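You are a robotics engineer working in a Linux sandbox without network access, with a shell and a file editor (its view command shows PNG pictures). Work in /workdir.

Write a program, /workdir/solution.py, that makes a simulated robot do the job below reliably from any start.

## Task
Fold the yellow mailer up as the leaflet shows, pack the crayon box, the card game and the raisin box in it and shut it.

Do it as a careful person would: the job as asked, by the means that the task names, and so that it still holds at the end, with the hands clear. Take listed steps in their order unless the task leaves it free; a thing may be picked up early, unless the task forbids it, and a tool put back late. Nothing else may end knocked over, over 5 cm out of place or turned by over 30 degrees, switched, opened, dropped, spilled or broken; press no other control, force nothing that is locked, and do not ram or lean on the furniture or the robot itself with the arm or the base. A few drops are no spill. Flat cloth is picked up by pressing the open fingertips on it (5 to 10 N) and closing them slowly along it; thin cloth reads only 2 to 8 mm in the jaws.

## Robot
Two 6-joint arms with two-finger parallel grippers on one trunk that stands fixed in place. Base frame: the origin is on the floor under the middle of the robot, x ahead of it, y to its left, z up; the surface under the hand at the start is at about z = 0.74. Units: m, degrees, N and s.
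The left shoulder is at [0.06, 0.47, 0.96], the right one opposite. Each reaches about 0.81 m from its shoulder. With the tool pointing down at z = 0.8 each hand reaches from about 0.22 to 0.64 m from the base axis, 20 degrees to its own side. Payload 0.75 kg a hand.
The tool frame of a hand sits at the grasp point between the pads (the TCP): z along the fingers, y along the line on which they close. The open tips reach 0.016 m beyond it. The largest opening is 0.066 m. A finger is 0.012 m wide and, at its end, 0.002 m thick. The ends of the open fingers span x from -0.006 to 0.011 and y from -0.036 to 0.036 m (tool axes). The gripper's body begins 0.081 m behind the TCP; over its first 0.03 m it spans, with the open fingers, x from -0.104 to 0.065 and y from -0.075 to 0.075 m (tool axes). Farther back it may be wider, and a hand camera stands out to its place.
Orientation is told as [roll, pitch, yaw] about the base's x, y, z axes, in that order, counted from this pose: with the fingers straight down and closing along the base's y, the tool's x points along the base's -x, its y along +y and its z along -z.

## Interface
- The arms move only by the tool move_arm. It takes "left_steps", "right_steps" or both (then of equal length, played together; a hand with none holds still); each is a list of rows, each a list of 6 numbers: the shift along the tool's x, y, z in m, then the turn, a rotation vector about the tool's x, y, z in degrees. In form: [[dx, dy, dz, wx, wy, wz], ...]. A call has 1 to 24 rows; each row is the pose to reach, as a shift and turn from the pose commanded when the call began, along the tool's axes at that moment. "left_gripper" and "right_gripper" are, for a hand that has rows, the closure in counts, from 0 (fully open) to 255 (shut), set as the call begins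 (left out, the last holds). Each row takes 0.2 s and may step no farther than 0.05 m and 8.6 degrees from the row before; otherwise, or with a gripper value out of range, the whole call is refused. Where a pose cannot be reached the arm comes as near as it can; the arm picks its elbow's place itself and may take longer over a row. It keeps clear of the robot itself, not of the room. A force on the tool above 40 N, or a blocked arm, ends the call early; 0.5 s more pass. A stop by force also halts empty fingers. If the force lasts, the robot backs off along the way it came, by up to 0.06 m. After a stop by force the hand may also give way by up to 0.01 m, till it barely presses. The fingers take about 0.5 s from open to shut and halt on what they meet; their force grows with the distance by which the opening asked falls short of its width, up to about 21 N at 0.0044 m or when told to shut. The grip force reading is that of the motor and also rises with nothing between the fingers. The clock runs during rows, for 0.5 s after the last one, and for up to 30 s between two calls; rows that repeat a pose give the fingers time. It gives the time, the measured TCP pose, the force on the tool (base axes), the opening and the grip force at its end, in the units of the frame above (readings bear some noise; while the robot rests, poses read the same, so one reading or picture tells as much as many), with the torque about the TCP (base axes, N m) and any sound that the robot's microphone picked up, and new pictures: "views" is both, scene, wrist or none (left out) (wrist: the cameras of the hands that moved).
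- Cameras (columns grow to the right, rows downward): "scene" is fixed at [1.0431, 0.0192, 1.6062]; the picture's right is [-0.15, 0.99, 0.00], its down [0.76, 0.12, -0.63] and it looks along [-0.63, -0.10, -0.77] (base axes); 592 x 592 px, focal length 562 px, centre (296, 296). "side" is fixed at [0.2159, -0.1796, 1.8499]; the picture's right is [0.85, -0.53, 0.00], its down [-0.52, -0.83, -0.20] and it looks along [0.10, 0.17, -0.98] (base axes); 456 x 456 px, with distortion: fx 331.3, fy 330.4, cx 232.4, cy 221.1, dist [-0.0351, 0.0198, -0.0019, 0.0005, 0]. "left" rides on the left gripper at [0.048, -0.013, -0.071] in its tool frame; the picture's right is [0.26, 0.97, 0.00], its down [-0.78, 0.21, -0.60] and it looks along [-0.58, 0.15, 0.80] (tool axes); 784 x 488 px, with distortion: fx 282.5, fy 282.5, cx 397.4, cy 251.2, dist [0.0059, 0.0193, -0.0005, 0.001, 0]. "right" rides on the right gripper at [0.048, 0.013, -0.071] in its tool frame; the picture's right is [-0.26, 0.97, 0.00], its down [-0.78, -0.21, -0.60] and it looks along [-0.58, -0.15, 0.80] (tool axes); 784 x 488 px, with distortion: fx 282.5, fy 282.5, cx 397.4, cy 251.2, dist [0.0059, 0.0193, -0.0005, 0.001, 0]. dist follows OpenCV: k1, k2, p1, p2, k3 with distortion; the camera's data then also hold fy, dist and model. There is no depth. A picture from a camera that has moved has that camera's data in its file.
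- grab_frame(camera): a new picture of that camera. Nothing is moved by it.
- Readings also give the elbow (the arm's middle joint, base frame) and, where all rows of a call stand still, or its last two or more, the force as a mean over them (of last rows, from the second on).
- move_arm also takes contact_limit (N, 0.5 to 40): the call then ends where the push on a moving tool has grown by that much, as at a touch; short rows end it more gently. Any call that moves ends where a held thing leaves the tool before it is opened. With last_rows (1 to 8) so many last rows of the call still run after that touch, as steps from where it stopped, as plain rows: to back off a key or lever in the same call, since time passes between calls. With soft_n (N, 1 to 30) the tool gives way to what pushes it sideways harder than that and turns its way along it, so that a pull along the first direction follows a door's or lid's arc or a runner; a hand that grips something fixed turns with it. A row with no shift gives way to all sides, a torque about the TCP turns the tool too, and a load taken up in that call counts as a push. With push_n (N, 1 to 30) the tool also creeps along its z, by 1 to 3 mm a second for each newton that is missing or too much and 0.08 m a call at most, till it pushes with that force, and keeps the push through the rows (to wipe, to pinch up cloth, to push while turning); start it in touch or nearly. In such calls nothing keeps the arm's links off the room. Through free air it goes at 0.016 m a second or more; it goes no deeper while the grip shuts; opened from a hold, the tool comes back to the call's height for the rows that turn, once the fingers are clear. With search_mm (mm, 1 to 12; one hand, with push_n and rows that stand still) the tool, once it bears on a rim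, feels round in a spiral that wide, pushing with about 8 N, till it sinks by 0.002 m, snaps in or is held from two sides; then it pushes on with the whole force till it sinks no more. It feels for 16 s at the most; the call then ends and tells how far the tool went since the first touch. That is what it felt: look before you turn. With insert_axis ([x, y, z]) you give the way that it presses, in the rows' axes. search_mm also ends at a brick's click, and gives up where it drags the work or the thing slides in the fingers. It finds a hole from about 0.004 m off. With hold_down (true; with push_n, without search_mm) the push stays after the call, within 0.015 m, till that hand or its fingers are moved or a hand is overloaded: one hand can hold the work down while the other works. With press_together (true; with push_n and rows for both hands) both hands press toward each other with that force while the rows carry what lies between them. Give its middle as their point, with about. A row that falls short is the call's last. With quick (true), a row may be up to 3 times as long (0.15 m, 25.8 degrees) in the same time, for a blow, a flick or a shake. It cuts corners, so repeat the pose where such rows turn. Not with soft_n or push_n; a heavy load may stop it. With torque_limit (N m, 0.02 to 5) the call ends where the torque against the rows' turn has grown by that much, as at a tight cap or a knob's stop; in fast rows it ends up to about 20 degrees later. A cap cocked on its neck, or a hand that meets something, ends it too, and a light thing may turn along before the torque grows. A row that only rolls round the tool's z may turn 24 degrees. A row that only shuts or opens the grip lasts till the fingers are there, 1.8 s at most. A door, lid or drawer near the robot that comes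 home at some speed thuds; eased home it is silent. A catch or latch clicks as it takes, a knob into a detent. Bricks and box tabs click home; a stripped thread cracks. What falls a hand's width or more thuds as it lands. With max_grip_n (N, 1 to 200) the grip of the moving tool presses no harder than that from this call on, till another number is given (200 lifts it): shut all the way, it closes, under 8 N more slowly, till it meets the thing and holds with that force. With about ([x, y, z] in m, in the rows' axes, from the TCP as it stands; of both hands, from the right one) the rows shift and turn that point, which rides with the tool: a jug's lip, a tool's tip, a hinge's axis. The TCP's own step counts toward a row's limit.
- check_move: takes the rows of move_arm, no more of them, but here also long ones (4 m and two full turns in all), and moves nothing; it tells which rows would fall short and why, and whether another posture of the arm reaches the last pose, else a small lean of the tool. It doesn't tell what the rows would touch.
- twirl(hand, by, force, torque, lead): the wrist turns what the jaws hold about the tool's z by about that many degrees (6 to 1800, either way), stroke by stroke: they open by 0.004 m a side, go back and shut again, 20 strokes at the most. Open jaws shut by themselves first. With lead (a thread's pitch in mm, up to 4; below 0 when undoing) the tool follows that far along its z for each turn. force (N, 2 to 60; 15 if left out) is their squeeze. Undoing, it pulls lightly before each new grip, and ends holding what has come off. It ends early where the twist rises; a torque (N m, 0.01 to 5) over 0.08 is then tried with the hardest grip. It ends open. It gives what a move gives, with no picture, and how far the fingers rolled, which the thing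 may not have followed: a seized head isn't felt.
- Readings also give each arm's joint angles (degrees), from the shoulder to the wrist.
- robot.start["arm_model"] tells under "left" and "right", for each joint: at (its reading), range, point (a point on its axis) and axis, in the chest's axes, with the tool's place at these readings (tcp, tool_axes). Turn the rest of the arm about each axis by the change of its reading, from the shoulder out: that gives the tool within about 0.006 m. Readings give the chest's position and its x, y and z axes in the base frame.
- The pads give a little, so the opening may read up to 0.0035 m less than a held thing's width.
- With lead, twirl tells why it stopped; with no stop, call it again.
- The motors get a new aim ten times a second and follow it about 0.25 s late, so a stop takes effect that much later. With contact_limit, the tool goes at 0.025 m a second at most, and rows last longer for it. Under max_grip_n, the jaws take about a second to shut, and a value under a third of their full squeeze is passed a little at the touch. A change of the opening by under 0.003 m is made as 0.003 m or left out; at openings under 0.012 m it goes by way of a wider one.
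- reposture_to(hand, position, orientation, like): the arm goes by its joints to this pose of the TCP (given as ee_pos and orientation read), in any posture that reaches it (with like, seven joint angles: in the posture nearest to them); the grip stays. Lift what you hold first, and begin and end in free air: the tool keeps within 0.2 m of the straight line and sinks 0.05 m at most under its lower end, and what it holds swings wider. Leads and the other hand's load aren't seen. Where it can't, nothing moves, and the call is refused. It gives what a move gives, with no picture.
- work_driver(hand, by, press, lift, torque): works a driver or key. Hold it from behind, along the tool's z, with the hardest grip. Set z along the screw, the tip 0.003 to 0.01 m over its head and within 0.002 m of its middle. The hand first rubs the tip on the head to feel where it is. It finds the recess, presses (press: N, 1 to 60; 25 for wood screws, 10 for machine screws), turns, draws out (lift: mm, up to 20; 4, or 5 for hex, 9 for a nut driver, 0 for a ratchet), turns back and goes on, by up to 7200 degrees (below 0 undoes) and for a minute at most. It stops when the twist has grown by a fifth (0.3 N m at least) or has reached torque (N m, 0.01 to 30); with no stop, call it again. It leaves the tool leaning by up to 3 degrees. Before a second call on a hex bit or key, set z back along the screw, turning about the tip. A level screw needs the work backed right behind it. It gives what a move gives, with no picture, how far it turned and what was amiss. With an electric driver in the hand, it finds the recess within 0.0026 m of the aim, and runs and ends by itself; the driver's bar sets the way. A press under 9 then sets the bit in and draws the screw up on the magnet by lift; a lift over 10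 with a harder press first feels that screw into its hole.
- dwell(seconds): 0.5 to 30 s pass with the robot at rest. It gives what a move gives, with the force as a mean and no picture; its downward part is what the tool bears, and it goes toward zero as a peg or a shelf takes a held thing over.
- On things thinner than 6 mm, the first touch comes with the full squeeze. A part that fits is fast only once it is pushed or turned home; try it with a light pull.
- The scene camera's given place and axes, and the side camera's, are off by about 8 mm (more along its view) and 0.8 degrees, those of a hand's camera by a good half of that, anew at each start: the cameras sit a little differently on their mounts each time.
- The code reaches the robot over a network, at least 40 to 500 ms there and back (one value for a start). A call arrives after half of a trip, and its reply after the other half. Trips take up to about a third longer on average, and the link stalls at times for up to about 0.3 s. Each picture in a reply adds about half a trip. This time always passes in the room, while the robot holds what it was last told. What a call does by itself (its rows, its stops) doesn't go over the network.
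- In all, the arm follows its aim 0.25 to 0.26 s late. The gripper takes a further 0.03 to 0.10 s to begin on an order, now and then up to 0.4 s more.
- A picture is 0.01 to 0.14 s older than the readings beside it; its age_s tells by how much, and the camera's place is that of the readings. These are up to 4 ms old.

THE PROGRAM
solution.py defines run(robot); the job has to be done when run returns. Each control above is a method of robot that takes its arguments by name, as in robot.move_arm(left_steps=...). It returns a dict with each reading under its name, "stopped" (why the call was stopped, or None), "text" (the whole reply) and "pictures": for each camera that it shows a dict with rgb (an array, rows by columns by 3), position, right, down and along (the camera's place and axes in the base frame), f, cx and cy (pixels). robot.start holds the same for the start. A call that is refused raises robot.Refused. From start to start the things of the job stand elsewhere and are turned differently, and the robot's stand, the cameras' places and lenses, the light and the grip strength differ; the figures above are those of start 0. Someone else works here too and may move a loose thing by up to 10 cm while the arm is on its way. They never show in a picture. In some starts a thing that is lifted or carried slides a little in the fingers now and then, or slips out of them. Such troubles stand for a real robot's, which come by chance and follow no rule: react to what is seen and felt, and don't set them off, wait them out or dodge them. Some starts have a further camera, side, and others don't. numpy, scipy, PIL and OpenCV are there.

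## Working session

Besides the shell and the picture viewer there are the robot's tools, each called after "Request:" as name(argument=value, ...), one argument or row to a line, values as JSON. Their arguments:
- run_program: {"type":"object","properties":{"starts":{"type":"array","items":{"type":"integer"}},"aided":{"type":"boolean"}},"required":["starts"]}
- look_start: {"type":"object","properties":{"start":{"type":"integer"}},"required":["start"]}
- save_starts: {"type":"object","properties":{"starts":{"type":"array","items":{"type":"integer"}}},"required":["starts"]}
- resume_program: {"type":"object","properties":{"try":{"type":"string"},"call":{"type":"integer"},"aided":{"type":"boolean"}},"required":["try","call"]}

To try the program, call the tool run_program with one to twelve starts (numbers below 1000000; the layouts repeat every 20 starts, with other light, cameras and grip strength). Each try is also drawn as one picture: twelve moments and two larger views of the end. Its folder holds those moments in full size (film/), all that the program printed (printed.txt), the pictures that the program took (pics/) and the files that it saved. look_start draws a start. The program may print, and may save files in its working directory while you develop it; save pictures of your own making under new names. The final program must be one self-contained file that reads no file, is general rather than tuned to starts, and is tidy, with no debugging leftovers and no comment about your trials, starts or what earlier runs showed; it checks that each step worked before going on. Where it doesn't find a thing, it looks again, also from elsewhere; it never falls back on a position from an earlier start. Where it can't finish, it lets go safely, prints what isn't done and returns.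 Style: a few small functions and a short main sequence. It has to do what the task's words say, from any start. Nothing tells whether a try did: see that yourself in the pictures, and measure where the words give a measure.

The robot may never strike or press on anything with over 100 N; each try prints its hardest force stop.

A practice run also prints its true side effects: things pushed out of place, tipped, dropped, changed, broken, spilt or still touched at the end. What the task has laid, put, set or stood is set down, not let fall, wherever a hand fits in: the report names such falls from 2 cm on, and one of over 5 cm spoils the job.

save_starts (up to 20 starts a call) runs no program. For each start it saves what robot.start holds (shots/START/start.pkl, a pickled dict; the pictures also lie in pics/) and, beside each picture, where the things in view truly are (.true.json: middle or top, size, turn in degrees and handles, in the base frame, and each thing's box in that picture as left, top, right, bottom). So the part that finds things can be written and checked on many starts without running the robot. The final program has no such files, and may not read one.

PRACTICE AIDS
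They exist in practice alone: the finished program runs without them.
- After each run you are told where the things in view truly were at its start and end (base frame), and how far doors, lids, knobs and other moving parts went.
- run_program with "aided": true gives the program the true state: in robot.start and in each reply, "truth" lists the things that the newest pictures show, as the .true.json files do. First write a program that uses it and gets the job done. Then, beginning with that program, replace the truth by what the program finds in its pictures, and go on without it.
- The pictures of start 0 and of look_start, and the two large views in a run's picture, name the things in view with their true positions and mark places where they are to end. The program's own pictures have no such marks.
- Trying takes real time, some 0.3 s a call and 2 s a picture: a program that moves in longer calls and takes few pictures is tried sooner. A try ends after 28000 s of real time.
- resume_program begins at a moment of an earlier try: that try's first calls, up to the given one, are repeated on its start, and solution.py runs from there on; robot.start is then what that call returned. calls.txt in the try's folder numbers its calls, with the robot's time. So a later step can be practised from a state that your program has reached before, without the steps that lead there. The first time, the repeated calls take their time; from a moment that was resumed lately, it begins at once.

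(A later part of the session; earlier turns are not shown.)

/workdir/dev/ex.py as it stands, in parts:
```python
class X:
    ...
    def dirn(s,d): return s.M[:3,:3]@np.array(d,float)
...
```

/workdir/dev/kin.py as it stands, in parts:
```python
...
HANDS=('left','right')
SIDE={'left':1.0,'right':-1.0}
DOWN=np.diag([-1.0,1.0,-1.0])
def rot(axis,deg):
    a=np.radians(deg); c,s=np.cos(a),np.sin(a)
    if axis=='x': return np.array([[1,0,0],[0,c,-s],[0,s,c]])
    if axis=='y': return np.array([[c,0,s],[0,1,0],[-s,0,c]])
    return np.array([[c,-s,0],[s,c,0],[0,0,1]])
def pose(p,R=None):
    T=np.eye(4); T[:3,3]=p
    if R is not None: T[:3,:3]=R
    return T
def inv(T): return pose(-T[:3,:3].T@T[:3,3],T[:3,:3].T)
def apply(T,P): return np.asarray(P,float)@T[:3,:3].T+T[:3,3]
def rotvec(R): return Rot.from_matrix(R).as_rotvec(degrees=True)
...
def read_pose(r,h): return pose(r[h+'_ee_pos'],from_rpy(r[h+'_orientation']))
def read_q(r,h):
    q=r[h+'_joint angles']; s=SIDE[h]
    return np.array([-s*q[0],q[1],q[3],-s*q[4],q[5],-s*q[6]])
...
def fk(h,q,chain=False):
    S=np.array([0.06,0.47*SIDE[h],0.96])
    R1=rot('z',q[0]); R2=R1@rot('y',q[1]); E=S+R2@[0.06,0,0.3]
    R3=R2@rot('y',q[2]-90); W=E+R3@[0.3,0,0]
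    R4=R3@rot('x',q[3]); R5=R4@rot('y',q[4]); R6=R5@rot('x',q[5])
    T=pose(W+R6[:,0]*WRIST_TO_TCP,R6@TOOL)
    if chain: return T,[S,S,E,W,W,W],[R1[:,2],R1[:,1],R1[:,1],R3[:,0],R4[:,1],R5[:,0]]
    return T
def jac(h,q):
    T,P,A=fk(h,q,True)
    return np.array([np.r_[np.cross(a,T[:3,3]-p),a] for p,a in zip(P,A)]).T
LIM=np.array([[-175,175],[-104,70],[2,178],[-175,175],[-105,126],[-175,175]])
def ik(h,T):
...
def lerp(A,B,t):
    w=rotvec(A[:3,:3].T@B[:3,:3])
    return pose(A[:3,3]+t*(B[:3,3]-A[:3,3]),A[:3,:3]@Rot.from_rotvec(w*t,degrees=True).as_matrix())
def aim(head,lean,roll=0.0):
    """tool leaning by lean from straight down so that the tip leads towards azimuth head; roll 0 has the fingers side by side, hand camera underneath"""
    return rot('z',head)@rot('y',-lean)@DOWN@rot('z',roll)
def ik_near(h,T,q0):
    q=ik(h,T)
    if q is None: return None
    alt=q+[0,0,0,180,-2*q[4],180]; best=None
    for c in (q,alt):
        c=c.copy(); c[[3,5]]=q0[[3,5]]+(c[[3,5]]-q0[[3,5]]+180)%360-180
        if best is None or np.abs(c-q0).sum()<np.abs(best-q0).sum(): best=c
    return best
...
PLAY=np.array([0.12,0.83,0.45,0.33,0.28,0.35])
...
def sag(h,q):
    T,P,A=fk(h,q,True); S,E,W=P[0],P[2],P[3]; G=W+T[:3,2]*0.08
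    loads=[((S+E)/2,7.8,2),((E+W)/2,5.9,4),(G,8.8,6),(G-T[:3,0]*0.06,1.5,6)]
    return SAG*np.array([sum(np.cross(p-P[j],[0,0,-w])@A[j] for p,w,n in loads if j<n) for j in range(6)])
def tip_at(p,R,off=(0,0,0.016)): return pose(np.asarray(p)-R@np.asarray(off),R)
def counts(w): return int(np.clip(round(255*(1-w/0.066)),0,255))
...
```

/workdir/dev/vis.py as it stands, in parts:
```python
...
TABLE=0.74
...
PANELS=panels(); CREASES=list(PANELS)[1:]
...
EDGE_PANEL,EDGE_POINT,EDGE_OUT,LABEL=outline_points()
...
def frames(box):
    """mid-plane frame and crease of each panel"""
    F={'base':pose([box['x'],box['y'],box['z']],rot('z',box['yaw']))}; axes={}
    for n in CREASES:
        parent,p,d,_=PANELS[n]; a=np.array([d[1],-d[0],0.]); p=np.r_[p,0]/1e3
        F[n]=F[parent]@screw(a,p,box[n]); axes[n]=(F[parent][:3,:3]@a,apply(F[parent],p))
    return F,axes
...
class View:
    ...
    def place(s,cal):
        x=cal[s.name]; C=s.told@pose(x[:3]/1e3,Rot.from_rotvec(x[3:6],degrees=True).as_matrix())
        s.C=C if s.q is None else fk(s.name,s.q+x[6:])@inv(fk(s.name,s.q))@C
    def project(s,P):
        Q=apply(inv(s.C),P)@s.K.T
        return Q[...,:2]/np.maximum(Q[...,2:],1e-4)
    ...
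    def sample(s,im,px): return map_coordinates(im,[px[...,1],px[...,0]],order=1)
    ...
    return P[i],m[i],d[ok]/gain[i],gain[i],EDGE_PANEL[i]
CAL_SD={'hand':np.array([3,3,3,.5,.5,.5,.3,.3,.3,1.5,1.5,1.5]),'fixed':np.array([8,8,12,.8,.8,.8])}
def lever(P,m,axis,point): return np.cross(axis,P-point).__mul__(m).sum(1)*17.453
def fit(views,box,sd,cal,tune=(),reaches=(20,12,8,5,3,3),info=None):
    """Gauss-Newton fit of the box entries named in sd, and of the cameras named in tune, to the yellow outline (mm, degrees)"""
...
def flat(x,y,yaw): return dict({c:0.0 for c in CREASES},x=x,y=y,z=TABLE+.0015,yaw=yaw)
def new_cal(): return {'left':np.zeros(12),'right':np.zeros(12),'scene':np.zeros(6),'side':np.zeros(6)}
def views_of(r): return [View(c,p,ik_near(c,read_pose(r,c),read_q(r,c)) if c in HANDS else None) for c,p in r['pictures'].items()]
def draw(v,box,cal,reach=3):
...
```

```bash
cd /workdir/dev; cat > bot.py <<'E'
STIFF=np.array([50,265,227,10,37,10.])
class Trouble(Exception): pass
class Bot:
    KEEP=('n','cmd','want','bias','dirn','grip','cal','box','mem','load')
    def __init__(s,robot,resume=None):
        s.robot=robot; s.r=robot.start; s.log=[]; s.n=0; s.cal=new_cal(); s.box=None; s.mem={}
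        s.cmd={h:pose(np.array(s.r[h+'_ee_pos'])+[0,0,0.003],DOWN) for h in HANDS}
        s.want={h:s.q(h) for h in HANDS}
        s.bias={h:np.array([0,-0.75,0.5,-0.2*SIDE[h],0.55,0.2*SIDE[h]]) for h in HANDS}
        s.dirn={h:np.zeros(6) for h in HANDS}; s.load={h:np.zeros(3) for h in HANDS}
        s.grip={h:0.066 for h in HANDS}
        if resume:
            s.log=[x for x in pickle.load(open('/workdir/runs/%s/log.pkl'%resume[0],'rb')) if x['n']<=resume[1]][-1:]
            for k in s.KEEP: setattr(s,k,copy.deepcopy(s.log[-1][k]))
            s.r={**s.log[-1]['r'],**s.r}
    def call(s,name,**kw):
        r=getattr(s.robot,name)(**kw); s.n+=1; s.r={**s.r,**r}
        return r
    def note(s,tag=''):
        r={k:v for k,v in s.r.items() if k not in('text','arm_model')}
        if s.log and s.log[-1]['n']==s.n: s.log.pop()
        s.log.append(dict(copy.deepcopy({k:getattr(s,k) for k in s.KEEP}),tag=tag,r=r))
    def save(s): pickle.dump(s.log,open('log.pkl','wb'))
    def q(s,h): return read_joints(s.r,h)
    def true(s,h,q): return fk(h,q+s.cal[h][6:])
    def at(s,h): return s.true(h,s.q(h))
    def goal(s,h): return s.true(h,s.want[h])
    def solve(s,h,T,near=None):
        off=s.cal[h][6:]; q=ik(h,T) if near is None else ik_near(h,T,near+off)
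        if q is None or np.any(q-off<LIM[:,0]+2) or np.any(q-off>LIM[:,1]-2): raise Trouble('the %s hand cannot reach %s %s'%(h,T[:3,3],q))
        return q-off
    def leg(s,h,q,T,t,swing):
        if swing: return q+(s.solve(h,T)-q)*t[:,None]
        A=s.true(h,q); out=[]
        for k in t: q=s.solve(h,lerp(A,T,k),q); out.append(q)
        return np.array(out)
    def move(s,ways,grip=None,step=0.03,turn=5.5,hold=0,free=False,swing=False,push=None,views=None,tag='',**kw):
        ways={h:(w if isinstance(w,list) else [w]) for h,w in ways.items()}; path={h:[s.want[h]] for h in ways}
        for i in range(max([len(w) for w in ways.values()],default=0)):
            to={h:w[min(i,len(w)-1)] for h,w in ways.items()}
            n=max(span(s.true(h,path[h][-1]),to[h],step,turn) for h in ways)
            for h in ways: path[h]+=list(s.leg(h,path[h][-1],to[h],np.arange(1,n+1)/n,swing))
        rows={h:[] for h in ways}; dirs={h:[] for h in ways}
        for h in ways:
            path[h]+=path[h][-1:]*hold; d=s.dirn[h]; F0=s.load[h]; F1=s.load[h]=np.array((push or {}).get(h,(0,0,0)),float)
            if np.abs(np.diff(path[h],axis=0)).max()>40: raise Trouble('the %s wrist would flip'%h)
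            if free: path[h][0]=s.q(h)
            for k,(p,q) in enumerate(zip(path[h],path[h][1:])):
                d=np.clip(d+(q-p)/0.08,-1,1); F=F0+(F1-F0)*min(1,(k+1)/2)
                give=np.degrees(jac(h,q).T@np.r_[F,np.cross(fk(h,q)[:3,2]*.016,F)]/STIFF)
                d=np.where(np.abs(q-p)<.02,np.clip(d+give/.08,-1,1),d)
                rows[h].append(fk(h,q-s.bias[h]-sag(h,q)+PLAY*d+give)); dirs[h].append(d)
        N=max([len(r) for r in rows.values()],default=1+hold)
        for h in grip or {}: rows.setdefault(h,[s.cmd[h]]*N)
        todo=[]; last=s.cmd
        for k in range(N):
            n=max(span(last[h],rows[h][k],.049,8.5) for h in rows)
            todo+=[({h:lerp(last[h],rows[h][k],(j+1)/n) for h in rows},k) for j in range(n)]; last=todo[-1][0]
        for i in range(0,len(todo),24):
            a=dict(kw); part=todo[i:i+24]; end=i+24>=len(todo)
            for h in rows:
                a[h+'_steps']=[[float(x) for x in np.r_[D[:3,3],rotvec(D[:3,:3])]] for D in (inv(s.cmd[h])@T[h] for T,_ in part)]
                if i==0 and h in (grip or {}): s.grip[h]=grip[h]; a[h+'_gripper']=counts(grip[h])
            if views and end: a['views']=views
            r=s.call('move_arm',**a); T,k=part[-1]; s.cmd.update(T)
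            for h in ways: s.want[h]=path[h][k+1]; s.dirn[h]=dirs[h][k]
            if 'short' in r['text'] or r['stopped']: print('TEXT',s.n,r['stopped'],[l for l in r['text'].split('\n') if 'short' in l])
            if r['stopped'] or 'short' in r['text']:
                for h in rows: s.cmd[h]=read_pose(s.r,h); s.want[h]=s.q(h)
                s.note(tag); raise Trouble('a move was stopped: %s'%r['stopped'])
            if free and end:
                for h in ways: s.bias[h]=s.bias[h]+0.6*np.clip(s.q(h)-s.want[h],-1,1)*(np.abs(s.dirn[h])>.99)
            s.note(tag)
        return r
    def grab(s,*cams):
        out=[]
        for c in cams: out+=views_of({**s.r,**s.call('grab_frame',camera=c)}); s.note()
        return out
    def frame(s): return pose([s.box['x'],s.box['y'],s.box['z']-.0015],rot('z',s.box['yaw']))
    def tip(s,h,p,head,lean,roll=0,finger=0):
        """pose with a fingertip at p (mm, box frame), as told for the right hand and mirrored for the left"""
        m=-SIDE[h]; R=aim(s.box['yaw']+90+m*(head-90),lean,m*roll)
        return tip_at(apply(s.frame(),np.array(p)*[m,1,1]/1e3),R,(0,m*finger/1e3,.016))
    def where(s,h,finger=0): return apply(inv(s.frame())@s.at(h),[0,-SIDE[h]*finger/1e3,.016])*[-SIDE[h]*1e3,1e3,1e3]
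    def lag(s,h): return s.frame()[:3,:3].T@(s.at(h)-s.goal(h))[:3,3]*[-SIDE[h]*1e3,1e3,1e3]
    def force(s,h,F): return s.frame()[:3,:3]@(np.array(F)*[-SIDE[h],1,1])
def span(A,B,step,turn): return max(1,int(np.ceil(max(np.linalg.norm(A[:3,3]-B[:3,3])/step,np.linalg.norm(rotvec(A[:3,:3].T@B[:3,:3]))/turn)-1e-6)))
def read_joints(r,h):
    q=read_q(r,h); p=ik_near(h,read_pose(r,h),q)
    return q if p is None or np.abs(p-q).max()>1.5 else p
E
cat > dbg.py <<'E'
import copy
def truth(r): return {x['name'].replace('yellow mailer ',''):x for x in (r.get('truth') or [])}
SHORT={'front':'front wall','back':'back wall','lid':'lid','tuck':'tuck flap'}
for _h in HANDS:
    SHORT.update({_h+' '+a:_h+' '+b for a,b in (('front ear','front ear'),('back ear','back ear'),('wing','lid wing'),('outer','outer wall'),('top','wall top'),('inner','inner wall'))})
def abbr(n): return ''.join(w[0] for w in n.split()).upper() if ' ' in n else n
def true_box(b):
    T=truth(b.r); out={n:T[k]['now'] for n,k in SHORT.items() if k in T}
    if 'yellow mailer' in T: m=T['yellow mailer']; out.update(x=m['centre'][0],y=m['centre'][1],yaw=m['yaw'],tilt=m['tilt'])
    return out
def fmt(t): return ' '.join('%s=%.0f'%(abbr(n),t[n]) for n in CREASES if abs(t.get(n,0))>.6)+' | %.0f %.0f %.0f t%s'%(t.get('x',0)*1e3,t.get('y',0)*1e3,t.get('yaw',0),t.get('tilt',''))
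def rep(b,tag,cams=('side',)):
    b.grab(*cams)
    print(b.n,tag,fmt(true_box(b)),' '.join('%s%s'%(h[0],b.lag(h).round(0).astype(int)) for h in HANDS))
def use_truth(b):
    t=true_box(b); t.pop('tilt',0); o=b.mem.setdefault('shift',{k:b.box[k]-t[k] for k in ('x','y')})
    b.box.update(t); b.box['x']+=o['x']; b.box['y']+=o['y']; b.note()
E
cat > find.py <<'E'
GRID=0.005
GX,GY=np.meshgrid(np.arange(-.1,.9,GRID),np.arange(-.7,.7,GRID),indexing='ij')
def from_above(view,cal,height):
    """pixels of the table grid at this height, and which of them lie in the picture"""
    view.place(cal); P=np.stack([GX,GY,0*GX+height],-1); px=view.project(P)
    return px,(apply(inv(view.C),P)[...,2]>.03)&(view.sample(view.light,px)>10)
def find_blank(views,cal):
    votes=np.zeros(GX.shape,'f4'); seen=np.zeros(GX.shape,'f4')
    for v in views:
        px,ok=from_above(v,cal,TABLE+.003); y=v.sample(v.yellow,px); b=v.sample(v.light,px); card=ok&(y>.17*(b+30))
        if card.sum()<50: continue
        bare=ok&~card&(b>.9*np.median(b[card])); votes+=card*1.-bare; seen+=card|bare
    votes/=np.maximum(seen,1); a=np.arange(-62,63)*GRID*1e3; P=np.stack(np.meshgrid(a,a,indexing='ij'),-1); best=(-1,)
    for yaw in range(-180,180,4):
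        uv=np.clip(np.round(P@rot('z',yaw)[:2,:2]+300),0,599).astype(int); shape=(LABEL[uv[...,1],uv[...,0]]>=0).astype('f4')
        score=cv2.filter2D(votes,-1,2*shape-cv2.dilate(shape,np.ones((9,9))),borderType=cv2.BORDER_CONSTANT)/shape.sum()
        k=np.unravel_index(score.argmax(),score.shape); best=max(best,(score[k],GX[k],GY[k],yaw))
    return flat(*best[1:]) if best[0]>.3 else None
E
cat > steps.py <<'E'
def side_pose(h,x,y,z,head,lean,roll):
    """a pose told for the right hand, mirrored for the left"""
    m=-SIDE[h]; return pose([x,m*y,z],aim(m*head,lean,m*roll))
REST=(.33,-.25,.95,85,28,-60)
SURVEY=[REST,(.44,-.18,.87,125,35,-90),(.42,-.14,.83,110,40,0),(.42,-.17,.85,120,45,90),(.30,-.15,.84,85,30,90),
        (.36,-.12,.84,60,5,60),(.29,-.15,.87,10,20,-20),(.30,-.13,.84,30,10,-100),(.30,-.2,.84,95,45,-90)]
def both(spec): return {h:side_pose(h,*spec) for h in HANDS}
def survey(b):
    views=[]
    for spec in SURVEY: views+=views_of(b.move(both(spec),swing=True,free=True,hold=1,step=.045,turn=8,views='wrist'))
    fixed=b.grab(*[c for c in b.robot.start['pictures'] if c not in HANDS])
    b.box=find_blank(views+fixed,b.cal)
    b.box=fit(views+fixed,b.box,dict(x=20,y=20,z=2,yaw=5),b.cal,HANDS+tuple(v.name for v in fixed),(30,20,12,8,5,3,3))
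    b.note()
E
cat > mk <<'E'
#!/bin/bash
cd /workdir/dev && cat kin.py vis.py find.py bot.py dbg.py steps.py "$@" > ../solution.py
E
sed -i 's/ik_near(c,read_pose(r,c),read_q(r,c)) if c in HANDS/read_joints(r,c) if c in HANDS/' vis.py
cat > lib.py <<'E'
for f in 'kin vis find bot dbg steps'.split(): exec(open('/workdir/dev/%s.py'%f).read())
E
cat > t4.py <<'E'
exec(open('lib.py').read())
import json,glob,time
for s in SURVEY: print(ik('right',side_pose('right',*s)).round(0))
for s in range(20):
    st=pickle.load(open(f'../shots/{s}/start.pkl','rb')); T={x['name']:x for f in glob.glob(f'../shots/{s}/pics/*.true.json') for x in json.load(open(f))['things']}['yellow mailer']
    V=views_of(st); t=time.time(); out=[]
    for sel in (V,[v for v in V if v.name=='scene']):
        b=find_blank(sel,new_cal()); out.append(None if b is None else np.round([(b['x']-T['centre'][0])*1e3,(b['y']-T['centre'][1])*1e3,b['yaw']-T['yaw']]))
    print(s,*out,'%.1f'%(time.time()-t))
E
python3 t4.py
```

```text
[  26.   -7.  124.   31.   52. -136.]
[ 24.  35.  83.  36.  74. 155.]
[  27.   35.   94.   49.   57. -113.]
[ 22.  36.  91.  48.  70. -32.]
[ 44.  12. 127.  49.  26.   6.]
[49. 27. 95.  1. 53. 48.]
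[ 62.  10. 118. -24.  42.  49.]
[ 57.  18. 111.  -7.  42. -68.]
[ 27.  13. 135.  78.  42. 136.]
0 [ 2. -7.  1.] [ 2. -7.  1.] 0.6
1 [8. 1. 0.] [13. 11.  0.] 0.5
2 [  2. -12.  -1.] [  2. -62.  -1.] 0.5
3 [5. 9. 0.] [-10.   4.   0.] 0.5
4 [ 3.  7. -1.] [ 23. -13.  -1.] 0.5
5 [-6. 14. -1.] [-16.  29.  -1.] 0.5
6 [-8.  2.  0.] [-18.  -8.   0.] 0.5
7 [2. 0. 0.] [-3. -5.  0.] 0.5
8 [-3.  0. -1.] [ 7.  5. -1.] 0.5
9 [-12.  -3.  -1.] [-7. -8. -1.] 0.5
10 [ 9. 11.  0.] [-11. -14.   0.] 0.5
11 [1. 6. 0.] [1. 6. 0.] 0.5
12 [-3. 15. -1.] [ 7. 30. -1.] 0.5
13 [-2.  4. -1.] [-7.  4. -1.] 0.5
14 [-1. -8.  0.] [-11.  27.   0.] 0.5
15 [-3. 11.  1.] [2. 6. 1.] 0.5
16 [ 5. 10.  2.] [10. 15.  2.] 0.5
17 [0. 0. 1.] [-10. -10.   1.] 0.5
18 [-4.  7.  1.] [-4.  7.  1.] 0.5
19 [-12.  -6.  -1.] [-12. -11.  -1.] 0.5
```

```bash
cd /workdir/dev; cat > steps.py <<'E'
def side_pose(h,x,y,z,head,lean,roll):
    """a pose told for the right hand, mirrored for the left"""
    m=-SIDE[h]; return pose([x,m*y,z],aim(m*head,lean,m*roll))
LOOK=(.33,-.2,.92,80,25,75)
SURVEY=[(.33,-.25,.95,85,28,-30),(.42,-.14,.84,110,40,0),(.30,-.14,.84,30,10,-100),(.42,-.17,.85,120,45,90),(.30,-.15,.84,85,30,90),
        (.29,-.15,.87,10,20,-20),(.36,-.14,.84,60,5,130),LOOK]
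def both(spec): return {h:side_pose(h,*spec) for h in HANDS}
def fly(b,ways,**kw): return b.move(ways,swing=True,free=True,step=.045,turn=8,**kw)
def survey(b):
    views=[]
    for spec in SURVEY: views+=views_of(fly(b,both(spec),hold=1,views='wrist'))
    fixed=b.grab(*[c for c in ('scene','side') if c in b.robot.start['pictures']])
    b.box=find_blank(views+fixed,b.cal)
    b.box=fit(views+fixed,b.box,dict(x=20,y=20,z=2,yaw=5),b.cal,HANDS+tuple(v.name for v in fixed),(30,20,12,8,5,3,3))
    b.note()
def look_flat(b):
    views=views_of(fly(b,both(LOOK),hold=1,views='wrist'))
    b.box=fit(views,dict(find_blank(views,b.cal),z=b.box['z']),dict(x=20,y=20,yaw=5),b.cal); b.note()
def shoulder(h): return np.array([.06,.47*SIDE[h],.96])
def pressing(h,p,lean=15):
    d=p-shoulder(h); return tip_at(p,aim(np.degrees(np.arctan2(d[1],d[0])),lean,-90*SIDE[h]))
def wrap(a): return (a+180)%360-180
def raised(T,dz): return pose([0,0,dz])@T
def slide(b,x,y,yaw):
    """drags the flat blank towards this place with a fingertip of each hand"""
    turn=wrap(yaw-b.box['yaw']); A=b.frame(); inner=cv2.erode((LABEL>=0).astype('u1'),np.ones((35,35)))
    uv=np.argwhere(inner[::15,::15])[:,::-1]*15-300; P=np.c_[uv,np.full(len(uv),3)]/1e3
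    for part in np.array([1,.75,.5,.3])*min(1,55/max(abs(turn),1)):
        way=[pose(A[:3,3]+t*np.array([x-A[0,3],y-A[1,3],0]),rot('z',b.box['yaw']+t*turn)) for t in np.linspace(0,part,5)]
        Q=np.array([apply(T,P) for T in way]); cost={}
        for h in HANDS:
            far=np.linalg.norm((Q-shoulder(h))[...,:2],axis=-1).max(0)
            cost[h]=((Q[...,:2]-[.33,.15*SIDE[h]])**2).sum(-1).max(0)+(far>.58)+(Q[...,0].min(0)<.255)+(Q[...,0].max(0)>.48)
        total=cost['left'][:,None]+cost['right']+((Q[:,:,None,1]-Q[:,None,:,1]).min(0)<.17)
        if total.min()<1: break
    else: raise Trouble('the blank is out of reach')
    tracks={h:Q[:,k] for h,k in zip(HANDS,np.unravel_index(total.argmin(),total.shape))}
    ways={h:[pressing(h,p) for p in tracks[h]] for h in HANDS}
    fly(b,{h:raised(ways[h][0],.025) for h in HANDS},grip={h:0 for h in HANDS})
    b.move({h:raised(ways[h][0],-.003) for h in HANDS},step=.012,hold=1)
    print('touch',[((b.at(h)-ways[h][0])[:3,3]*1e3).round(1) for h in HANDS])
    pull={h:tracks[h][-1]-tracks[h][0] for h in HANDS}
    b.move({h:[raised(T,-.001) for T in ways[h][1:]] for h in HANDS},step=.02,hold=1,push={h:1.5*pull[h]/(np.linalg.norm(pull[h])+.005)+[0,0,-4] for h in HANDS})
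    print('lag',[((b.at(h)-ways[h][-1])[:3,3]*1e3).round(1) for h in HANDS],'aim',way[-1][:2,3],b.box['yaw']+part*turn)
    b.move({h:[b.at(h),raised(b.at(h),.03)] for h in HANDS},step=.015)
def square(b,x,y):
    for _ in range(8):
        if np.hypot(b.box['x']-x,b.box['y']-y)<.01 and abs(wrap(b.box['yaw']+90))<3: return
        slide(b,x,y,-90); look_flat(b); print(fmt(b.box),'true',fmt(true_box(b)))
    raise Trouble('the blank would not be squared up')
E
cat > e1.py <<'E'
def run(robot):
    b=Bot(robot)
    try:
        survey(b); print(b.cal,fmt(b.box),b.box['z'],'true',fmt(true_box(b))); use_truth(b)
        square(b,.30,0.0)
    finally: b.save()
E
./mk e1.py
```

```text
(no output)
```

Request:
run_program(
  starts=[3,16],
  aided=true,
)

```text
start 3: the program ran to its end; ended at 52 s after 20 calls; force stops 0; side effects: none; picture: runs/011_start3/film.png
truly, at the start (base frame, m): yellow mailer middle [0.31, -0.009, 0.741], turned -100.0 degrees; crayon box middle [0.559, 0.247, 0.748], turned -109.0 degrees; yellow mailer inside top [0.314, -0.009, 0.743], turned -100.0 degrees; card game middle [0.413, -0.28, 0.749], turned 49.0 degrees; raisin box middle [0.525, -0.274, 0.749], turned -29.0 degrees; yellow mailer right inner wall middle [0.277, -0.208, 0.741], turned to 0.0 degrees (shut 90.0, open 0.0); yellow mailer right back ear middle [0.377, -0.141, 0.741], turned to 0.0 degrees (shut 90.0, open 0.0); yellow mailer right wall top middle [0.283, -0.173, 0.741], turned to 0.0 degrees (shut 90.0, open 0.0); yellow mailer right lid wing middle [0.466, -0.147, 0.741], turned to 0.0 degrees (shut 90.0, open 0.0); yellow mailer right outer wall middle [0.289, -0.138, 0.741], turned to -0.0 degrees (shut 90.0, open 0.0);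 yellow mailer front wall middle [0.223, 0.006, 0.741], turned to 0.0 degrees (shut 90.0, open 0.0); yellow mailer left front ear middle [0.244, 0.124, 0.741], turned to -0.0 degrees (shut 90.0, open 0.0); yellow mailer left outer wall middle [0.332, 0.121, 0.741], turned to -0.0 degrees (shut 90.0, open 0.0); yellow mailer left wall top middle [0.338, 0.156, 0.741], turned to 0.0 degrees (shut 90.0, open 0.0); yellow mailer right front ear middle [0.204, -0.112, 0.741], turned to -0.0 degrees (shut 90.0, open 0.0); yellow mailer back wall middle [0.398, -0.023, 0.741], turned to -0.0 degrees (shut 90.0, open 0.0)
truly, at the end (base frame, m): yellow mailer middle [0.307, 0.001, 0.742], turned -93.0 degrees; crayon box middle [0.559, 0.247, 0.748], turned -109.0 degrees; yellow mailer inside top [0.311, 0.001, 0.743], turned -93.0 degrees; card game middle [0.413, -0.28, 0.749], turned 49.0 degrees; raisin box middle [0.525, -0.274, 0.749], turned -29.0 degrees; yellow mailer left inner wall middle [0.317, 0.203, 0.742], turned to 0.0 degrees (shut 90.0, open 0.0); yellow mailer right inner wall middle [0.298, -0.201, 0.742], turned to -0.0 degrees (shut 90.0, open 0.0); yellow mailer left wall top middle [0.315, 0.168, 0.742], turned to 0.1 degrees (shut 90.0, open 0.0); yellow mailer right wall top middle [0.299, -0.166, 0.742], turned to 0.1 degrees (shut 90.0, open 0.0); yellow mailer left outer wall middle [0.313, 0.132, 0.742], turned to 0.0 degrees (shut 90.0, open 0.0); yellow mailer right outer wall middle [0.301, -0.13, 0.742], turned to -0.0 degrees (shut 90.0, open 0.0); yellow mailer right back ear middle [0.389, -0.123, 0.742], turned to 0.0 degrees (shut 90.0, open 0.0); yellow mailer left back ear middle [0.4, 0.117, 0.742], turned to 0.0 degrees (shut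 90.0, open 0.0); yellow mailer left front ear middle [0.225, 0.125, 0.742], turned to 0.0 degrees (shut 90.0, open 0.0); yellow mailer right front ear middle [0.214, -0.115, 0.742], turned to 0.0 degrees (shut 90.0, open 0.0); yellow mailer right lid wing middle [0.478, -0.118, 0.742], turned to 0.0 degrees (shut 90.0, open 0.0)
truly, parts that move: yellow mailer right inner wall turns from 90 (shut) to 0 (open) degrees: 0 at the start, 0 to 0 on the way, -0 at the end; yellow mailer right back ear turns from 90 (shut) to 0 (open) degrees: 0 at the start, 0 to 0 on the way, 0 at the end; yellow mailer right wall top turns from 90 (shut) to 0 (open) degrees: 0 at the start, 0 to 0.1 on the way, 0.1 at the end; yellow mailer right lid wing turns from 90 (shut) to 0 (open) degrees: 0 at the start, 0 to 0 on the way, 0 at the end; yellow mailer right outer wall turns from 90 (shut) to 0 (open) degrees: -0 at the start, -0 to -0 on the way, -0 at the end; yellow mailer front wall turns from 90 (shut) to 0 (open) degrees: 0 at the start, 0 to 0 on the way, 0 at the end; yellow mailer left front ear turns from 90 (shut) to 0 (open) degrees: -0 at the start, -0 to -0 on the way, 0 at the end; yellow mailer left outer wall turns from 90 (shut) to 0 (open) degrees: -0 at the start, -0 to -0 on the way, 0 at the end
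{'left': array([-3.4211, -1.2442,  2.6124, -0.1089,  0.1265, -0.0226,  0.9315, -0.1564,  0.053 , -2.3373,  1.3332, -0.6954]), 'right': array([ 0.3348,  0.7324, -2.1222,  0.0885,  0.4025,  0.3826, -0.5293, -0.1923,  0.3678,  1.0267,  1.1511,  0.2936]), 'scene': array([-3.8796,  1.3577,  5.1122,  0.0427,  0.3905, -0.1354]), 'side': array([-3.0395,  1.6065,  4.6898,  0.3708, -0.3764, -0.5209])}  | 307 -9 -100 t 0.7427740630205144 true  | 310 -9 -100 t0
touch [array([-1.8,  1.3, -0.6]), array([ 0.3, -0.1, -1. ])]
lag [array([-0.1,  0.8, -0.7]), array([-2.6, -0.6, -1. ])] aim [0.3 0. ] -90.0
 | 308 1 -95 t true  | 312 2 -95 t0
touch [array([-1.2,  0. , -1. ]), array([ 1.2,  0.6, -1.1])]
lag [array([-1.2,  1.3, -0.6]), array([-0.3, -1.3, -1.1])] aim [0.3 0. ] -90.0
 | 303 1 -93 t true  | 307 1 -93 t0

start 16: the program ran to its end; ended at 85 s after 40 calls; force stops 0; side effects: none; picture: runs/011_start16/film.png
truly, at the start (base frame, m): yellow mailer middle [0.35, 0.145, 0.741], turned 146.0 degrees; crayon box middle [0.357, 0.363, 0.748], turned -25.0 degrees; yellow mailer inside top [0.348, 0.142, 0.743], turned 146.0 degrees; card game middle [0.551, -0.341, 0.749], turned -67.0 degrees; raisin box middle [0.368, -0.368, 0.749], turned 21.0 degrees; yellow mailer front wall middle [0.4, 0.219, 0.741], turned to 0.0 degrees (shut 90.0, open 0.0); yellow mailer left lid wing middle [0.344, -0.064, 0.741], turned to 0.0 degrees (shut 90.0, open 0.0); yellow mailer right front ear middle [0.299, 0.284, 0.741], turned to -0.0 degrees (shut 90.0, open 0.0); yellow mailer right outer wall middle [0.241, 0.218, 0.741], turned to -0.0 degrees (shut 90.0, open 0.0); yellow mailer left front ear middle [0.499, 0.151, 0.741], turned to -0.0 degrees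 (shut 90.0, open 0.0); yellow mailer back wall middle [0.301, 0.071, 0.741], turned to -0.0 degrees (shut 90.0, open 0.0); yellow mailer tuck flap middle [0.206, -0.072, 0.741], turned to -0.0 degrees (shut 90.0, open 0.0); yellow mailer left outer wall middle [0.459, 0.072, 0.741], turned to -0.0 degrees (shut 90.0, open 0.0); yellow mailer right wall top middle [0.211, 0.238, 0.741], turned to -0.0 degrees (shut 90.0, open 0.0); yellow mailer lid middle [0.252, -0.002, 0.741], turned to -0.0 degrees (shut 90.0, open 0.0); yellow mailer right back ear middle [0.202, 0.139, 0.741], turned to 0.0 degrees (shut 90.0, open 0.0)
truly, at the end (base frame, m): yellow mailer middle [0.304, 0.002, 0.742], turned -92.0 degrees; crayon box middle [0.357, 0.363, 0.748], turned -25.0 degrees; yellow mailer inside top [0.308, 0.002, 0.743], turned -92.0 degrees; card game middle [0.551, -0.341, 0.749], turned -67.0 degrees; raisin box middle [0.368, -0.368, 0.749], turned 21.0 degrees; yellow mailer left inner wall middle [0.312, 0.204, 0.742], turned to 0.0 degrees (shut 90.0, open 0.0); yellow mailer right inner wall middle [0.296, -0.2, 0.742], turned to 0.0 degrees (shut 90.0, open 0.0); yellow mailer left wall top middle [0.31, 0.168, 0.742], turned to 0.2 degrees (shut 90.0, open 0.0); yellow mailer right wall top middle [0.298, -0.165, 0.742], turned to 0.1 degrees (shut 90.0, open 0.0); yellow mailer left outer wall middle [0.309, 0.133, 0.742], turned to -0.0 degrees (shut 90.0, open 0.0); yellow mailer right outer wall middle [0.299, -0.129, 0.741], turned to -0.0 degrees (shut 90.0, open 0.0); yellow mailer right back ear middle [0.387, -0.122, 0.742], turned to 0.0 degrees (shut 90.0, open 0.0); yellow mailer left back ear middle [0.396, 0.118, 0.742], turned to 0.0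 degrees (shut 90.0, open 0.0); yellow mailer left front ear middle [0.221, 0.125, 0.742], turned to 0.1 degrees (shut 90.0, open 0.0); yellow mailer right front ear middle [0.212, -0.115, 0.742], turned to 0.0 degrees (shut 90.0, open 0.0); yellow mailer right lid wing middle [0.476, -0.116, 0.742], turned to 0.0 degrees (shut 90.0, open 0.0)
truly, parts that move: yellow mailer front wall turns from 90 (shut) to 0 (open) degrees: 0 at the start, 0 to 0 on the way, 0 at the end; yellow mailer left lid wing turns from 90 (shut) to 0 (open) degrees: 0 at the start, 0 to 0 on the way, 0 at the end; yellow mailer right front ear turns from 90 (shut) to 0 (open) degrees: -0 at the start, -0 to -0 on the way, 0 at the end; yellow mailer right outer wall turns from 90 (shut) to 0 (open) degrees: -0 at the start, -0 to -0 on the way, -0 at the end; yellow mailer left front ear turns from 90 (shut) to 0 (open) degrees: -0 at the start, -0 to 0.1 on the way, 0.1 at the end; yellow mailer back wall turns from 90 (shut) to 0 (open) degrees: -0 at the start, -0 to -0 on the way, -0 at the end; yellow mailer tuck flap turns from 90 (shut) to 0 (open) degrees: -0 at the start, -0 to 0.1 on the way, 0.1 at the end; yellow mailer left outer wall turns from 90 (shut) to 0 (open) degrees: -0 at the start, -0 to -0 on the way, -0 at the end
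{'left': array([-6.4968,  5.0287,  3.013 ,  0.1306, -0.2125,  0.0019,  0.4398,  0.0558,  0.0793, -0.5751,  0.3064,  0.102 ]), 'right': array([-4.3321, -4.0849, -6.0109,  0.3904, -0.1319,  0.0751,  0.6641,  0.2577,  0.0027, -2.6516, -0.1292,  0.1574]), 'scene': array([2.0515, 0.0485, 2.4247, 0.2499, 0.4534, 0.9589]), 'side': array([ 1.0089,  3.4608, -4.2384, -0.4835, -0.0699, -0.503 ])}  | 349 144 146 t 0.740972016967469 true  | 350 145 146 t0
touch [array([ 1.4, -0.6,  1. ]), array([-0.3,  1.1,  1.3])]
lag [array([6.3, 3.1, 2.1]), array([-4.3,  0.5,  0.3])] aim [0.3274 0.0802] 201.0
 | 351 111 -179 t true  | 352 112 -179 t0
touch [array([ 1.1, -0.8,  1. ]), array([-0.7,  0.7,  1.1])]
lag [array([1.3, 1.7, 1.9]), array([-6.5,  1.3,  0. ])] aim [0.3193 0.0425] -123.96612573475736
 | 353 78 -146 t true  | 354 78 -146 t0
touch [array([ 1.8, -1.2,  1.2]), array([1.2, 0.6, 1.3])]
lag [array([9.7, 4.6, 2.3]), array([-2. , -0.3,  0.3])] aim [0.3009 0.0013] -90.96528113076636
 | 325 33 -112 t true  | 326 33 -112 t0
touch [array([0.1, 0.5, 1. ]), array([1. , 1.4, 0.9])]
lag [array([5.9, 2.6, 1.7]), array([-5.5,  4.7,  0.5])] aim [0.3 0. ] -90.0
 | 315 11 -99 t true  | 316 11 -99 t0
touch [array([ 0. , -0.4,  1.3]), array([ 0.6, -0.1,  0.7])]
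lag [array([4.4, 2.2, 1.8]), array([-2.2,  1.7,  0.5])] aim [0.3 0. ] -90.0
 | 306 4 -94 t true  | 307 5 -94 t0
touch [array([-0.1, -0.7,  1.3]), array([1.4, 1.5, 0.5])]
lag [array([5. , 0.8, 1.5]), array([-1.6,  2.8,  0.7])] aim [0.3 0. ] -89.99999999999999
 | 304 1 -92 t true  | 304 2 -92 t0
```

```bash
cd /workdir/dev; sed -i 's/np.array(\[3,3,3,.5,.5,.5,.3,.3,.3,1.5,1.5,1.5\])/np.array([4,4,4,.5,.5,.5,.5,.3,.3,1.5,1.5,1.5])/' vis.py
cat >> dbg.py <<'E'
from scipy.spatial import cKDTree
def _box(x,y,z,d=8):
    g=np.stack(np.meshgrid(*[np.linspace(a,b,max(2,int((b-a)/d)+1)) for a,b in (x,y,z)]),-1).reshape(-1,3)
    return g[(np.isclose(g,[x[0],y[0],z[0]])|np.isclose(g,[x[1],y[1],z[1]])).any(1)]
def hand_parts(h,w):
    w=w*500; f=[]
    for z in np.arange(-14,-81,-6):
        a=min(6+.38*(16-z),27); t=min(2+.31*(16-z),24)
        f+=[(x,s*(w+y),z) for x in np.linspace(-a,a,6) for y in (0,t/2,t) for s in (1,-1)]
    P={'fing':np.array(f),'rail':_box((-35,35),(-max(62,42+w),max(62,42+w)),(-111,-81)),'d405':_box((-104,-35),(-23,23),(-125,-81)),
       'cam':_box((32,65),(-13*SIDE[h]-15,-13*SIDE[h]+15),(-95,-64)),'wrist':_box((-35,35),(-35,35),(-235,-111),12)}
    return {k:v/1e3 for k,v in P.items()}
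_G=np.argwhere(LABEL[::4,::4]>=0)[:,::-1]*4; _GL=LABEL[_G[:,1],_G[:,0]]
def clear(poses,grips,box,lim=10):
    F,_=frames(box); C=np.zeros((len(_G),3))
    for i,T in enumerate(F.values()): C[_GL==i]=apply(T,np.c_[(_G[_GL==i]-300)/1e3,np.zeros((_GL==i).sum())])
    tree=cKDTree(C); names=list(PANELS); out=[]; W={h:{k:apply(T,v) for k,v in hand_parts(h,grips[h]).items()} for h,T in poses.items()}
    for h in W:
        for k,P in W[h].items():
            d,i=tree.query(P); j=d.argmin()
            if d[j]*1e3<lim and (k!='fing' or d[j]<.004): out.append('%s.%s~%s:%.0f'%(h[0],k,abbr(names[_GL[i[j]]]),d[j]*1e3))
            if k!='fing' and P[:,2].min()<.765: out.append('%s.%s~table:%.0f'%(h[0],k,P[:,2].min()*1e3-740))
            d=np.hypot(np.maximum(P[:,0]-.175,0),np.maximum(P[:,2]-.833,0)).min()*1e3
            if d<lim: out.append('%s.%s~plate:%.0f'%(h[0],k,d))
            d=(P[:,2]-.75-np.clip(P[:,0]-.56,-1,.3)*.9)[P[:,0]>.55]
            if len(d) and d.min()<.01: out.append('%s.%s~board'%(h[0],k))
    if len(W)==2:
        d=cKDTree(np.vstack(list(W['left'].values()))).query(np.vstack(list(W['right'].values())))[0].min()*1e3
        if d<30: out.append('hands:%.0f'%d)
    return ' '.join(out)
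def rep(b,tag,cams=('side',)):
    b.grab(*cams); t=true_box(b); box={**b.box,**{k:v for k,v in t.items() if k in CREASES}}
    print(b.n,tag,fmt(t),' '.join('%s%s'%(h[0],b.lag(h).round(0).astype(int)) for h in HANDS),clear({h:b.at(h) for h in HANDS},b.grip,box))
E
cat > fold.py <<'E'
def other(h): return HANDS[h=='left']
def cs(a): return np.array([np.cos(np.radians(a)),np.sin(np.radians(a))])
def arc_u(u,v,r,a,under=0):
    """point on a flap that reaches outwards from a crease at u, folded by a"""
    c,s=cs(a); return np.array([u+r*c+under*s,v,1.5+r*s-under*c])
def arc_v(sign,u,r,a,under=0):
    v,_,z=arc_u(56.5,0,r,a,under); return np.array([u,sign*v,z])
def hold(b,h,u,v,head=150,lean=22,roll=60,force=12):
    T=b.tip(h,(u,v,3),head,lean,roll)
    fly(b,{h:raised(T,.04)},grip={h:0})
    b.move({h:raised(T,-.002)},step=.015)
    b.move({h:b.at(h)},hold=1,push={h:(0,0,-force)})
def let_go(b,h,dz=.05): b.move({h:[b.at(h),raised(b.at(h),dz)]},step=.02)
GAP=.03
def pry(b,h,point,head,lean,top):
    """lifts a flat flap by the friction of one fingertip on its edge; point(r, a) is r beyond the edge at fold a"""
    at=lambda p:b.tip(h,p,head,lean,90,-GAP*500)
    fly(b,{h:at(point(10,0)+[0,0,25])},grip={h:GAP})
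    b.move({h:at(point(10,0)-[0,0,3.5])},step=.012,hold=1)
    z=b.where(h,-GAP*500)[2]; dz=np.array([0,0,z-1.5]); inward=lambda a:b.force(h,(point(-1,a)-point(0,a))*4)
    b.move({h:at(point(-1,0)+dz)},step=.004,hold=1,push={h:inward(0)})
    print('pry z',z.round(1),'at',b.where(h,-GAP*500).round(1),'edge',point(0,0))
    b.move({h:[at(point(-1,a)+dz+[0,0,1]) for a in np.linspace(0,top,7)[1:]]},step=.006,hold=1,push={h:inward(top/2)})
    rep(b,'pried')
    b.move({h:at(point(22,top*.8))},step=.012,grip={h:0})
def crease_back(b):
    h='right'; hold(b,'left',30,-20); rep(b,'held')
    pry(b,h,lambda r,a:arc_u(94.8,88,52.2+r,a),180,45,45); rep(b,'off')
    b.move({h:[b.tip(h,(165,92,10),180,48,90),b.tip(h,(150,92,3),180,48,90),b.tip(h,(104,104,3),180,48,90)]},step=.012); rep(b,'under')
    for ways in (((10,100,180,48),(20,94,180,52),(35,88,180,58)),((50,85,185,64),(65,85,195,68)),((80,85,203,68),(95,85,205,68)),((105,85,205,68),)):
        b.move({h:[b.tip(h,arc_v(1,u,50,a,2.5),head,lean,90) for a,u,head,lean in ways]},step=.012,hold=1); rep(b,'up%d'%ways[-1][0])
    b.move({h:[b.tip(h,arc_v(1,u,50,a,2.5),head,lean,90) for a,u,head,lean in ((80,90,200,68),(60,100,190,64),(45,120,180,58),(35,175,180,55))]},step=.015); rep(b,'out')
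E
sed -i 's/steps.py "\$@"/steps.py fold.py "$@"/' mk; sed -i "s/dbg steps'/dbg steps fold'/" lib.py
cat > e1.py <<'E'
def run(robot):
    b=Bot(robot,('011_start3',20))
    try:
        crease_back(b)
    finally: b.save()
E
./mk e1.py
cat > last <<'E'
#!/bin/bash
cd /workdir/runs; d=$(ls -d * | tail -1); echo $d; cat $d/printed.txt | cut -c1-220
E
chmod +x last
```

```text
(no output)
```

Request:
resume_program(
  try="011_start3",
  call=20,
  aided=true,
)

```text
start 3: the program ran to its end; ended at 85 s after 23 calls; force stops 0; side effects: parcel is still touched; picture: runs/012_start3/film.png
truly, at the start (base frame, m): yellow mailer middle [0.31, -0.009, 0.741], turned -100.0 degrees; crayon box middle [0.559, 0.247, 0.748], turned -109.0 degrees; yellow mailer inside top [0.314, -0.009, 0.743], turned -100.0 degrees; card game middle [0.413, -0.28, 0.749], turned 49.0 degrees; raisin box middle [0.525, -0.274, 0.749], turned -29.0 degrees; yellow mailer right inner wall middle [0.277, -0.208, 0.741], turned to 0.0 degrees (shut 90.0, open 0.0); yellow mailer right back ear middle [0.377, -0.141, 0.741], turned to 0.0 degrees (shut 90.0, open 0.0); yellow mailer right wall top middle [0.283, -0.173, 0.741], turned to 0.0 degrees (shut 90.0, open 0.0); yellow mailer right lid wing middle [0.466, -0.147, 0.741], turned to 0.0 degrees (shut 90.0, open 0.0); yellow mailer right outer wall middle [0.289, -0.138, 0.741], turned to -0.0 degrees (shut 90.0, open 0.0); yellow mailer front wall middle [0.223, 0.006, 0.741], turned to 0.0 degrees (shut 90.0, open 0.0); yellow mailer left front ear middle [0.244, 0.124, 0.741], turned to -0.0 degrees (shut 90.0, open 0.0); yellow mailer left outer wall middle [0.332, 0.121, 0.741], turned to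 -0.0 degrees (shut 90.0, open 0.0); yellow mailer left wall top middle [0.338, 0.156, 0.741], turned to 0.0 degrees (shut 90.0, open 0.0); yellow mailer right front ear middle [0.204, -0.112, 0.741], turned to -0.0 degrees (shut 90.0, open 0.0); yellow mailer back wall middle [0.398, -0.023, 0.741], turned to -0.0 degrees (shut 90.0, open 0.0)
truly, at the end (base frame, m): yellow mailer middle [0.306, 0.004, 0.741], turned -92.0 degrees; crayon box middle [0.559, 0.247, 0.748], turned -109.0 degrees; yellow mailer inside top [0.31, 0.004, 0.743], turned -92.0 degrees; card game middle [0.449, -0.201, 0.749], turned 60.0 degrees; raisin box middle [0.525, -0.274, 0.749], turned -29.0 degrees; yellow mailer front wall middle [0.218, 0.007, 0.742], turned to 0.0 degrees (shut 90.0, open 0.0); yellow mailer right back ear middle [0.39, -0.119, 0.742], turned to 0.4 degrees (shut 90.0, open 0.0); yellow mailer left outer wall middle [0.311, 0.135, 0.742], turned to 0.0 degrees (shut 90.0, open 0.0); yellow mailer left front ear middle [0.223, 0.127, 0.742], turned to 0.0 degrees (shut 90.0, open 0.0); yellow mailer right inner wall middle [0.299, -0.198, 0.742], turned to -0.0 degrees (shut 90.0, open 0.0); yellow mailer right wall top middle [0.3, -0.163, 0.742], turned to 0.1 degrees (shut 90.0, open 0.0); yellow mailer right lid wing middle [0.479, -0.113, 0.742], turned to 0.0 degrees (shut 90.0, open 0.0); yellow mailer right outer wall middle [0.302, -0.127, 0.741], turned to -0.0 degrees (shut 90.0, open 0.0); yellow mailer back wall middle [0.395, 0.001, 0.741], turned to -0.0 degrees (shut 90.0, open 0.0); yellow mailer left wall top middle [0.312, 0.171, 0.742], turned to 0.1 degrees (shut 90.0, open 0.0); yellow mailer left back ear middle [0.398, 0.121, 0.742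], turned to 0.0 degrees (shut 90.0, open 0.0)
truly, parts that move: yellow mailer right inner wall turns from 90 (shut) to 0 (open) degrees: 0 at the start, 0 to 0 on the way, -0 at the end; yellow mailer right back ear turns from 90 (shut) to 0 (open) degrees: 0 at the start, 0 to 1.6 on the way, 0.4 at the end; yellow mailer right wall top turns from 90 (shut) to 0 (open) degrees: 0 at the start, 0 to 0.1 on the way, 0.1 at the end; yellow mailer right lid wing turns from 90 (shut) to 0 (open) degrees: 0 at the start, 0 to 0 on the way, 0 at the end; yellow mailer right outer wall turns from 90 (shut) to 0 (open) degrees: -0 at the start, -0 to -0 on the way, -0 at the end; yellow mailer front wall turns from 90 (shut) to 0 (open) degrees: 0 at the start, 0 to 0 on the way, 0 at the end; yellow mailer left front ear turns from 90 (shut) to 0 (open) degrees: -0 at the start, -0 to -0 on the way, 0 at the end; yellow mailer left outer wall turns from 90 (shut) to 0 (open) degrees: -0 at the start, -0 to -0 on the way, 0 at the end
24 held  | 306 2 -93 t0 l[ 3 -2  0] r[ 1 -2 -1] 
pry z 0.3 at [142.2  90.5   3.5] edge [147.   88.    1.5]
29 pried  | 306 4 -92 t0 l[ 4 -2  0] r[-10  -6   3] 
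31 off  | 306 4 -92 t0 l[ 4 -2  0] r[-1  0  1] 
33 under  | 306 4 -92 t0 l[ 4 -2  0] r[ 5 14 10] 
35 up35  | 306 4 -92 t0 l[ 4 -2  0] r[2 9 6] 
37 up65  | 306 4 -92 t0 l[ 4 -2  0] r[-1  6  8] 
39 up95  | 306 4 -92 t0 l[ 4 -2  0] r[-1  2  2] 
41 up105  | 306 4 -92 t0 l[ 4 -2  0] r[-2  3  2] 
43 out  | 306 4 -92 t0 l[ 4 -2  0] r[-2  1  3]
```

```bash
cd /workdir; python3 - <<'E'
import pickle
L=pickle.load(open('runs/012_start3/log.pkl','rb'))
for e in L:
    T={x['name']:x for x in e['r'].get('truth') or []}
    print(e['n'],e['r']['time_s'],T.get('card game',{}).get('centre'),e['r']['right_ee_pos'],e['r']['right_contact_force'],e['r']['right_width'])
E
ls runs/012_start3/film; dev/mont 3 .7 $(ls runs/012_start3/film/* | sed -n '2,7p')
```

```text
20 51.0 [0.413, -0.28, 0.749] [0.3315, -0.1975, 0.9195] [6.2, 5.6, -1.5] 0.0
21 53.5 [0.413, -0.28, 0.749] [0.3317, -0.1977, 0.9195] [5.7, 4.7, -2.8] 0.0
22 55.0 [0.413, -0.28, 0.749] [0.3317, -0.1977, 0.9195] [5.0, 4.6, -2.7] 0.0
23 56.3 [0.413, -0.28, 0.749] [0.3317, -0.1977, 0.9195] [5.2, 3.7, -2.5] 0.0
24 56.3 [0.413, -0.28, 0.749] [0.3317, -0.1977, 0.9195] [5.2, 3.7, -2.5] 0.0
25 58.6 [0.413, -0.28, 0.749] [0.385, -0.161, 0.7872] [-4.3, -2.0, 3.6] 0.0299
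26 60.3 [0.413, -0.28, 0.749] [0.385, -0.16, 0.7603] [-8.8, -8.2, 12.5] 0.0297
27 62.0 [0.413, -0.28, 0.749] [0.3867, -0.1458, 0.7635] [-3.6, -7.6, -1.7] 0.0306
28 65.5 [0.413, -0.28, 0.749] [0.3793, -0.1231, 0.8007] [-1.7, -0.9, -0.3] 0.0299
29 65.5 [0.413, -0.28, 0.749] [0.3793, -0.1231, 0.8007] [-1.7, -0.9, -0.3] 0.0299
30 67.5 [0.413, -0.28, 0.749] [0.384, -0.1565, 0.8062] [6.2, 4.3, -6.8] 0.0
31 67.5 [0.413, -0.28, 0.749] [0.384, -0.1565, 0.8062] [6.2, 4.3, -6.8] 0.0
32 71.2 [0.439, -0.227, 0.749] [0.4147, -0.1239, 0.7617] [-6.2, -8.4, 17.6] 0.0
33 71.2 [0.439, -0.227, 0.749] [0.4147, -0.1239, 0.7617] [-6.2, -8.4, 17.6] 0.0
34 73.7 [0.436, -0.216, 0.749] [0.4041, -0.1064, 0.7797] [1.8, -1.4, 10.3] 0.0
35 73.7 [0.436, -0.216, 0.749] [0.4041, -0.1064, 0.7797] [1.8, -1.4, 10.3] 0.0
36 76.1 [0.443, -0.196, 0.749] [0.3867, -0.0998, 0.7959] [-6.9, -3.7, 11.5] 0.0
37 76.1 [0.443, -0.196, 0.749] [0.3867, -0.0998, 0.7959] [-6.9, -3.7, 11.5] 0.0
38 78.5 [0.444, -0.194, 0.749] [0.3595, -0.0979, 0.7958] [6.4, 3.2, -6.7] 0.0
39 78.5 [0.444, -0.194, 0.749] [0.3595, -0.0979, 0.7958] [6.4, 3.2, -6.7] 0.0
40 80.4 [0.444, -0.194, 0.749] [0.3524, -0.0971, 0.7949] [6.0, 2.9, -6.7] 0.0
41 80.4 [0.444, -0.194, 0.749] [0.3524, -0.0971, 0.7949] [6.0, 2.9, -6.7] 0.0
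42 84.0 [0.449, -0.201, 0.749] [0.393, -0.1891, 0.7773] [5.2, 1.7, -6.9] 0.0
43 84.0 [0.449, -0.201, 0.749] [0.393, -0.1891, 0.7773] [5.2, 1.7, -6.9] 0.0
00_0s.png
01_7s.png
02_20s.png
03_28s.png
04_35s.png
05_41s.png
06_54s.png
07_59s.png
08_66s.png
09_71s.png
10_84s.png
11_85s.png
```

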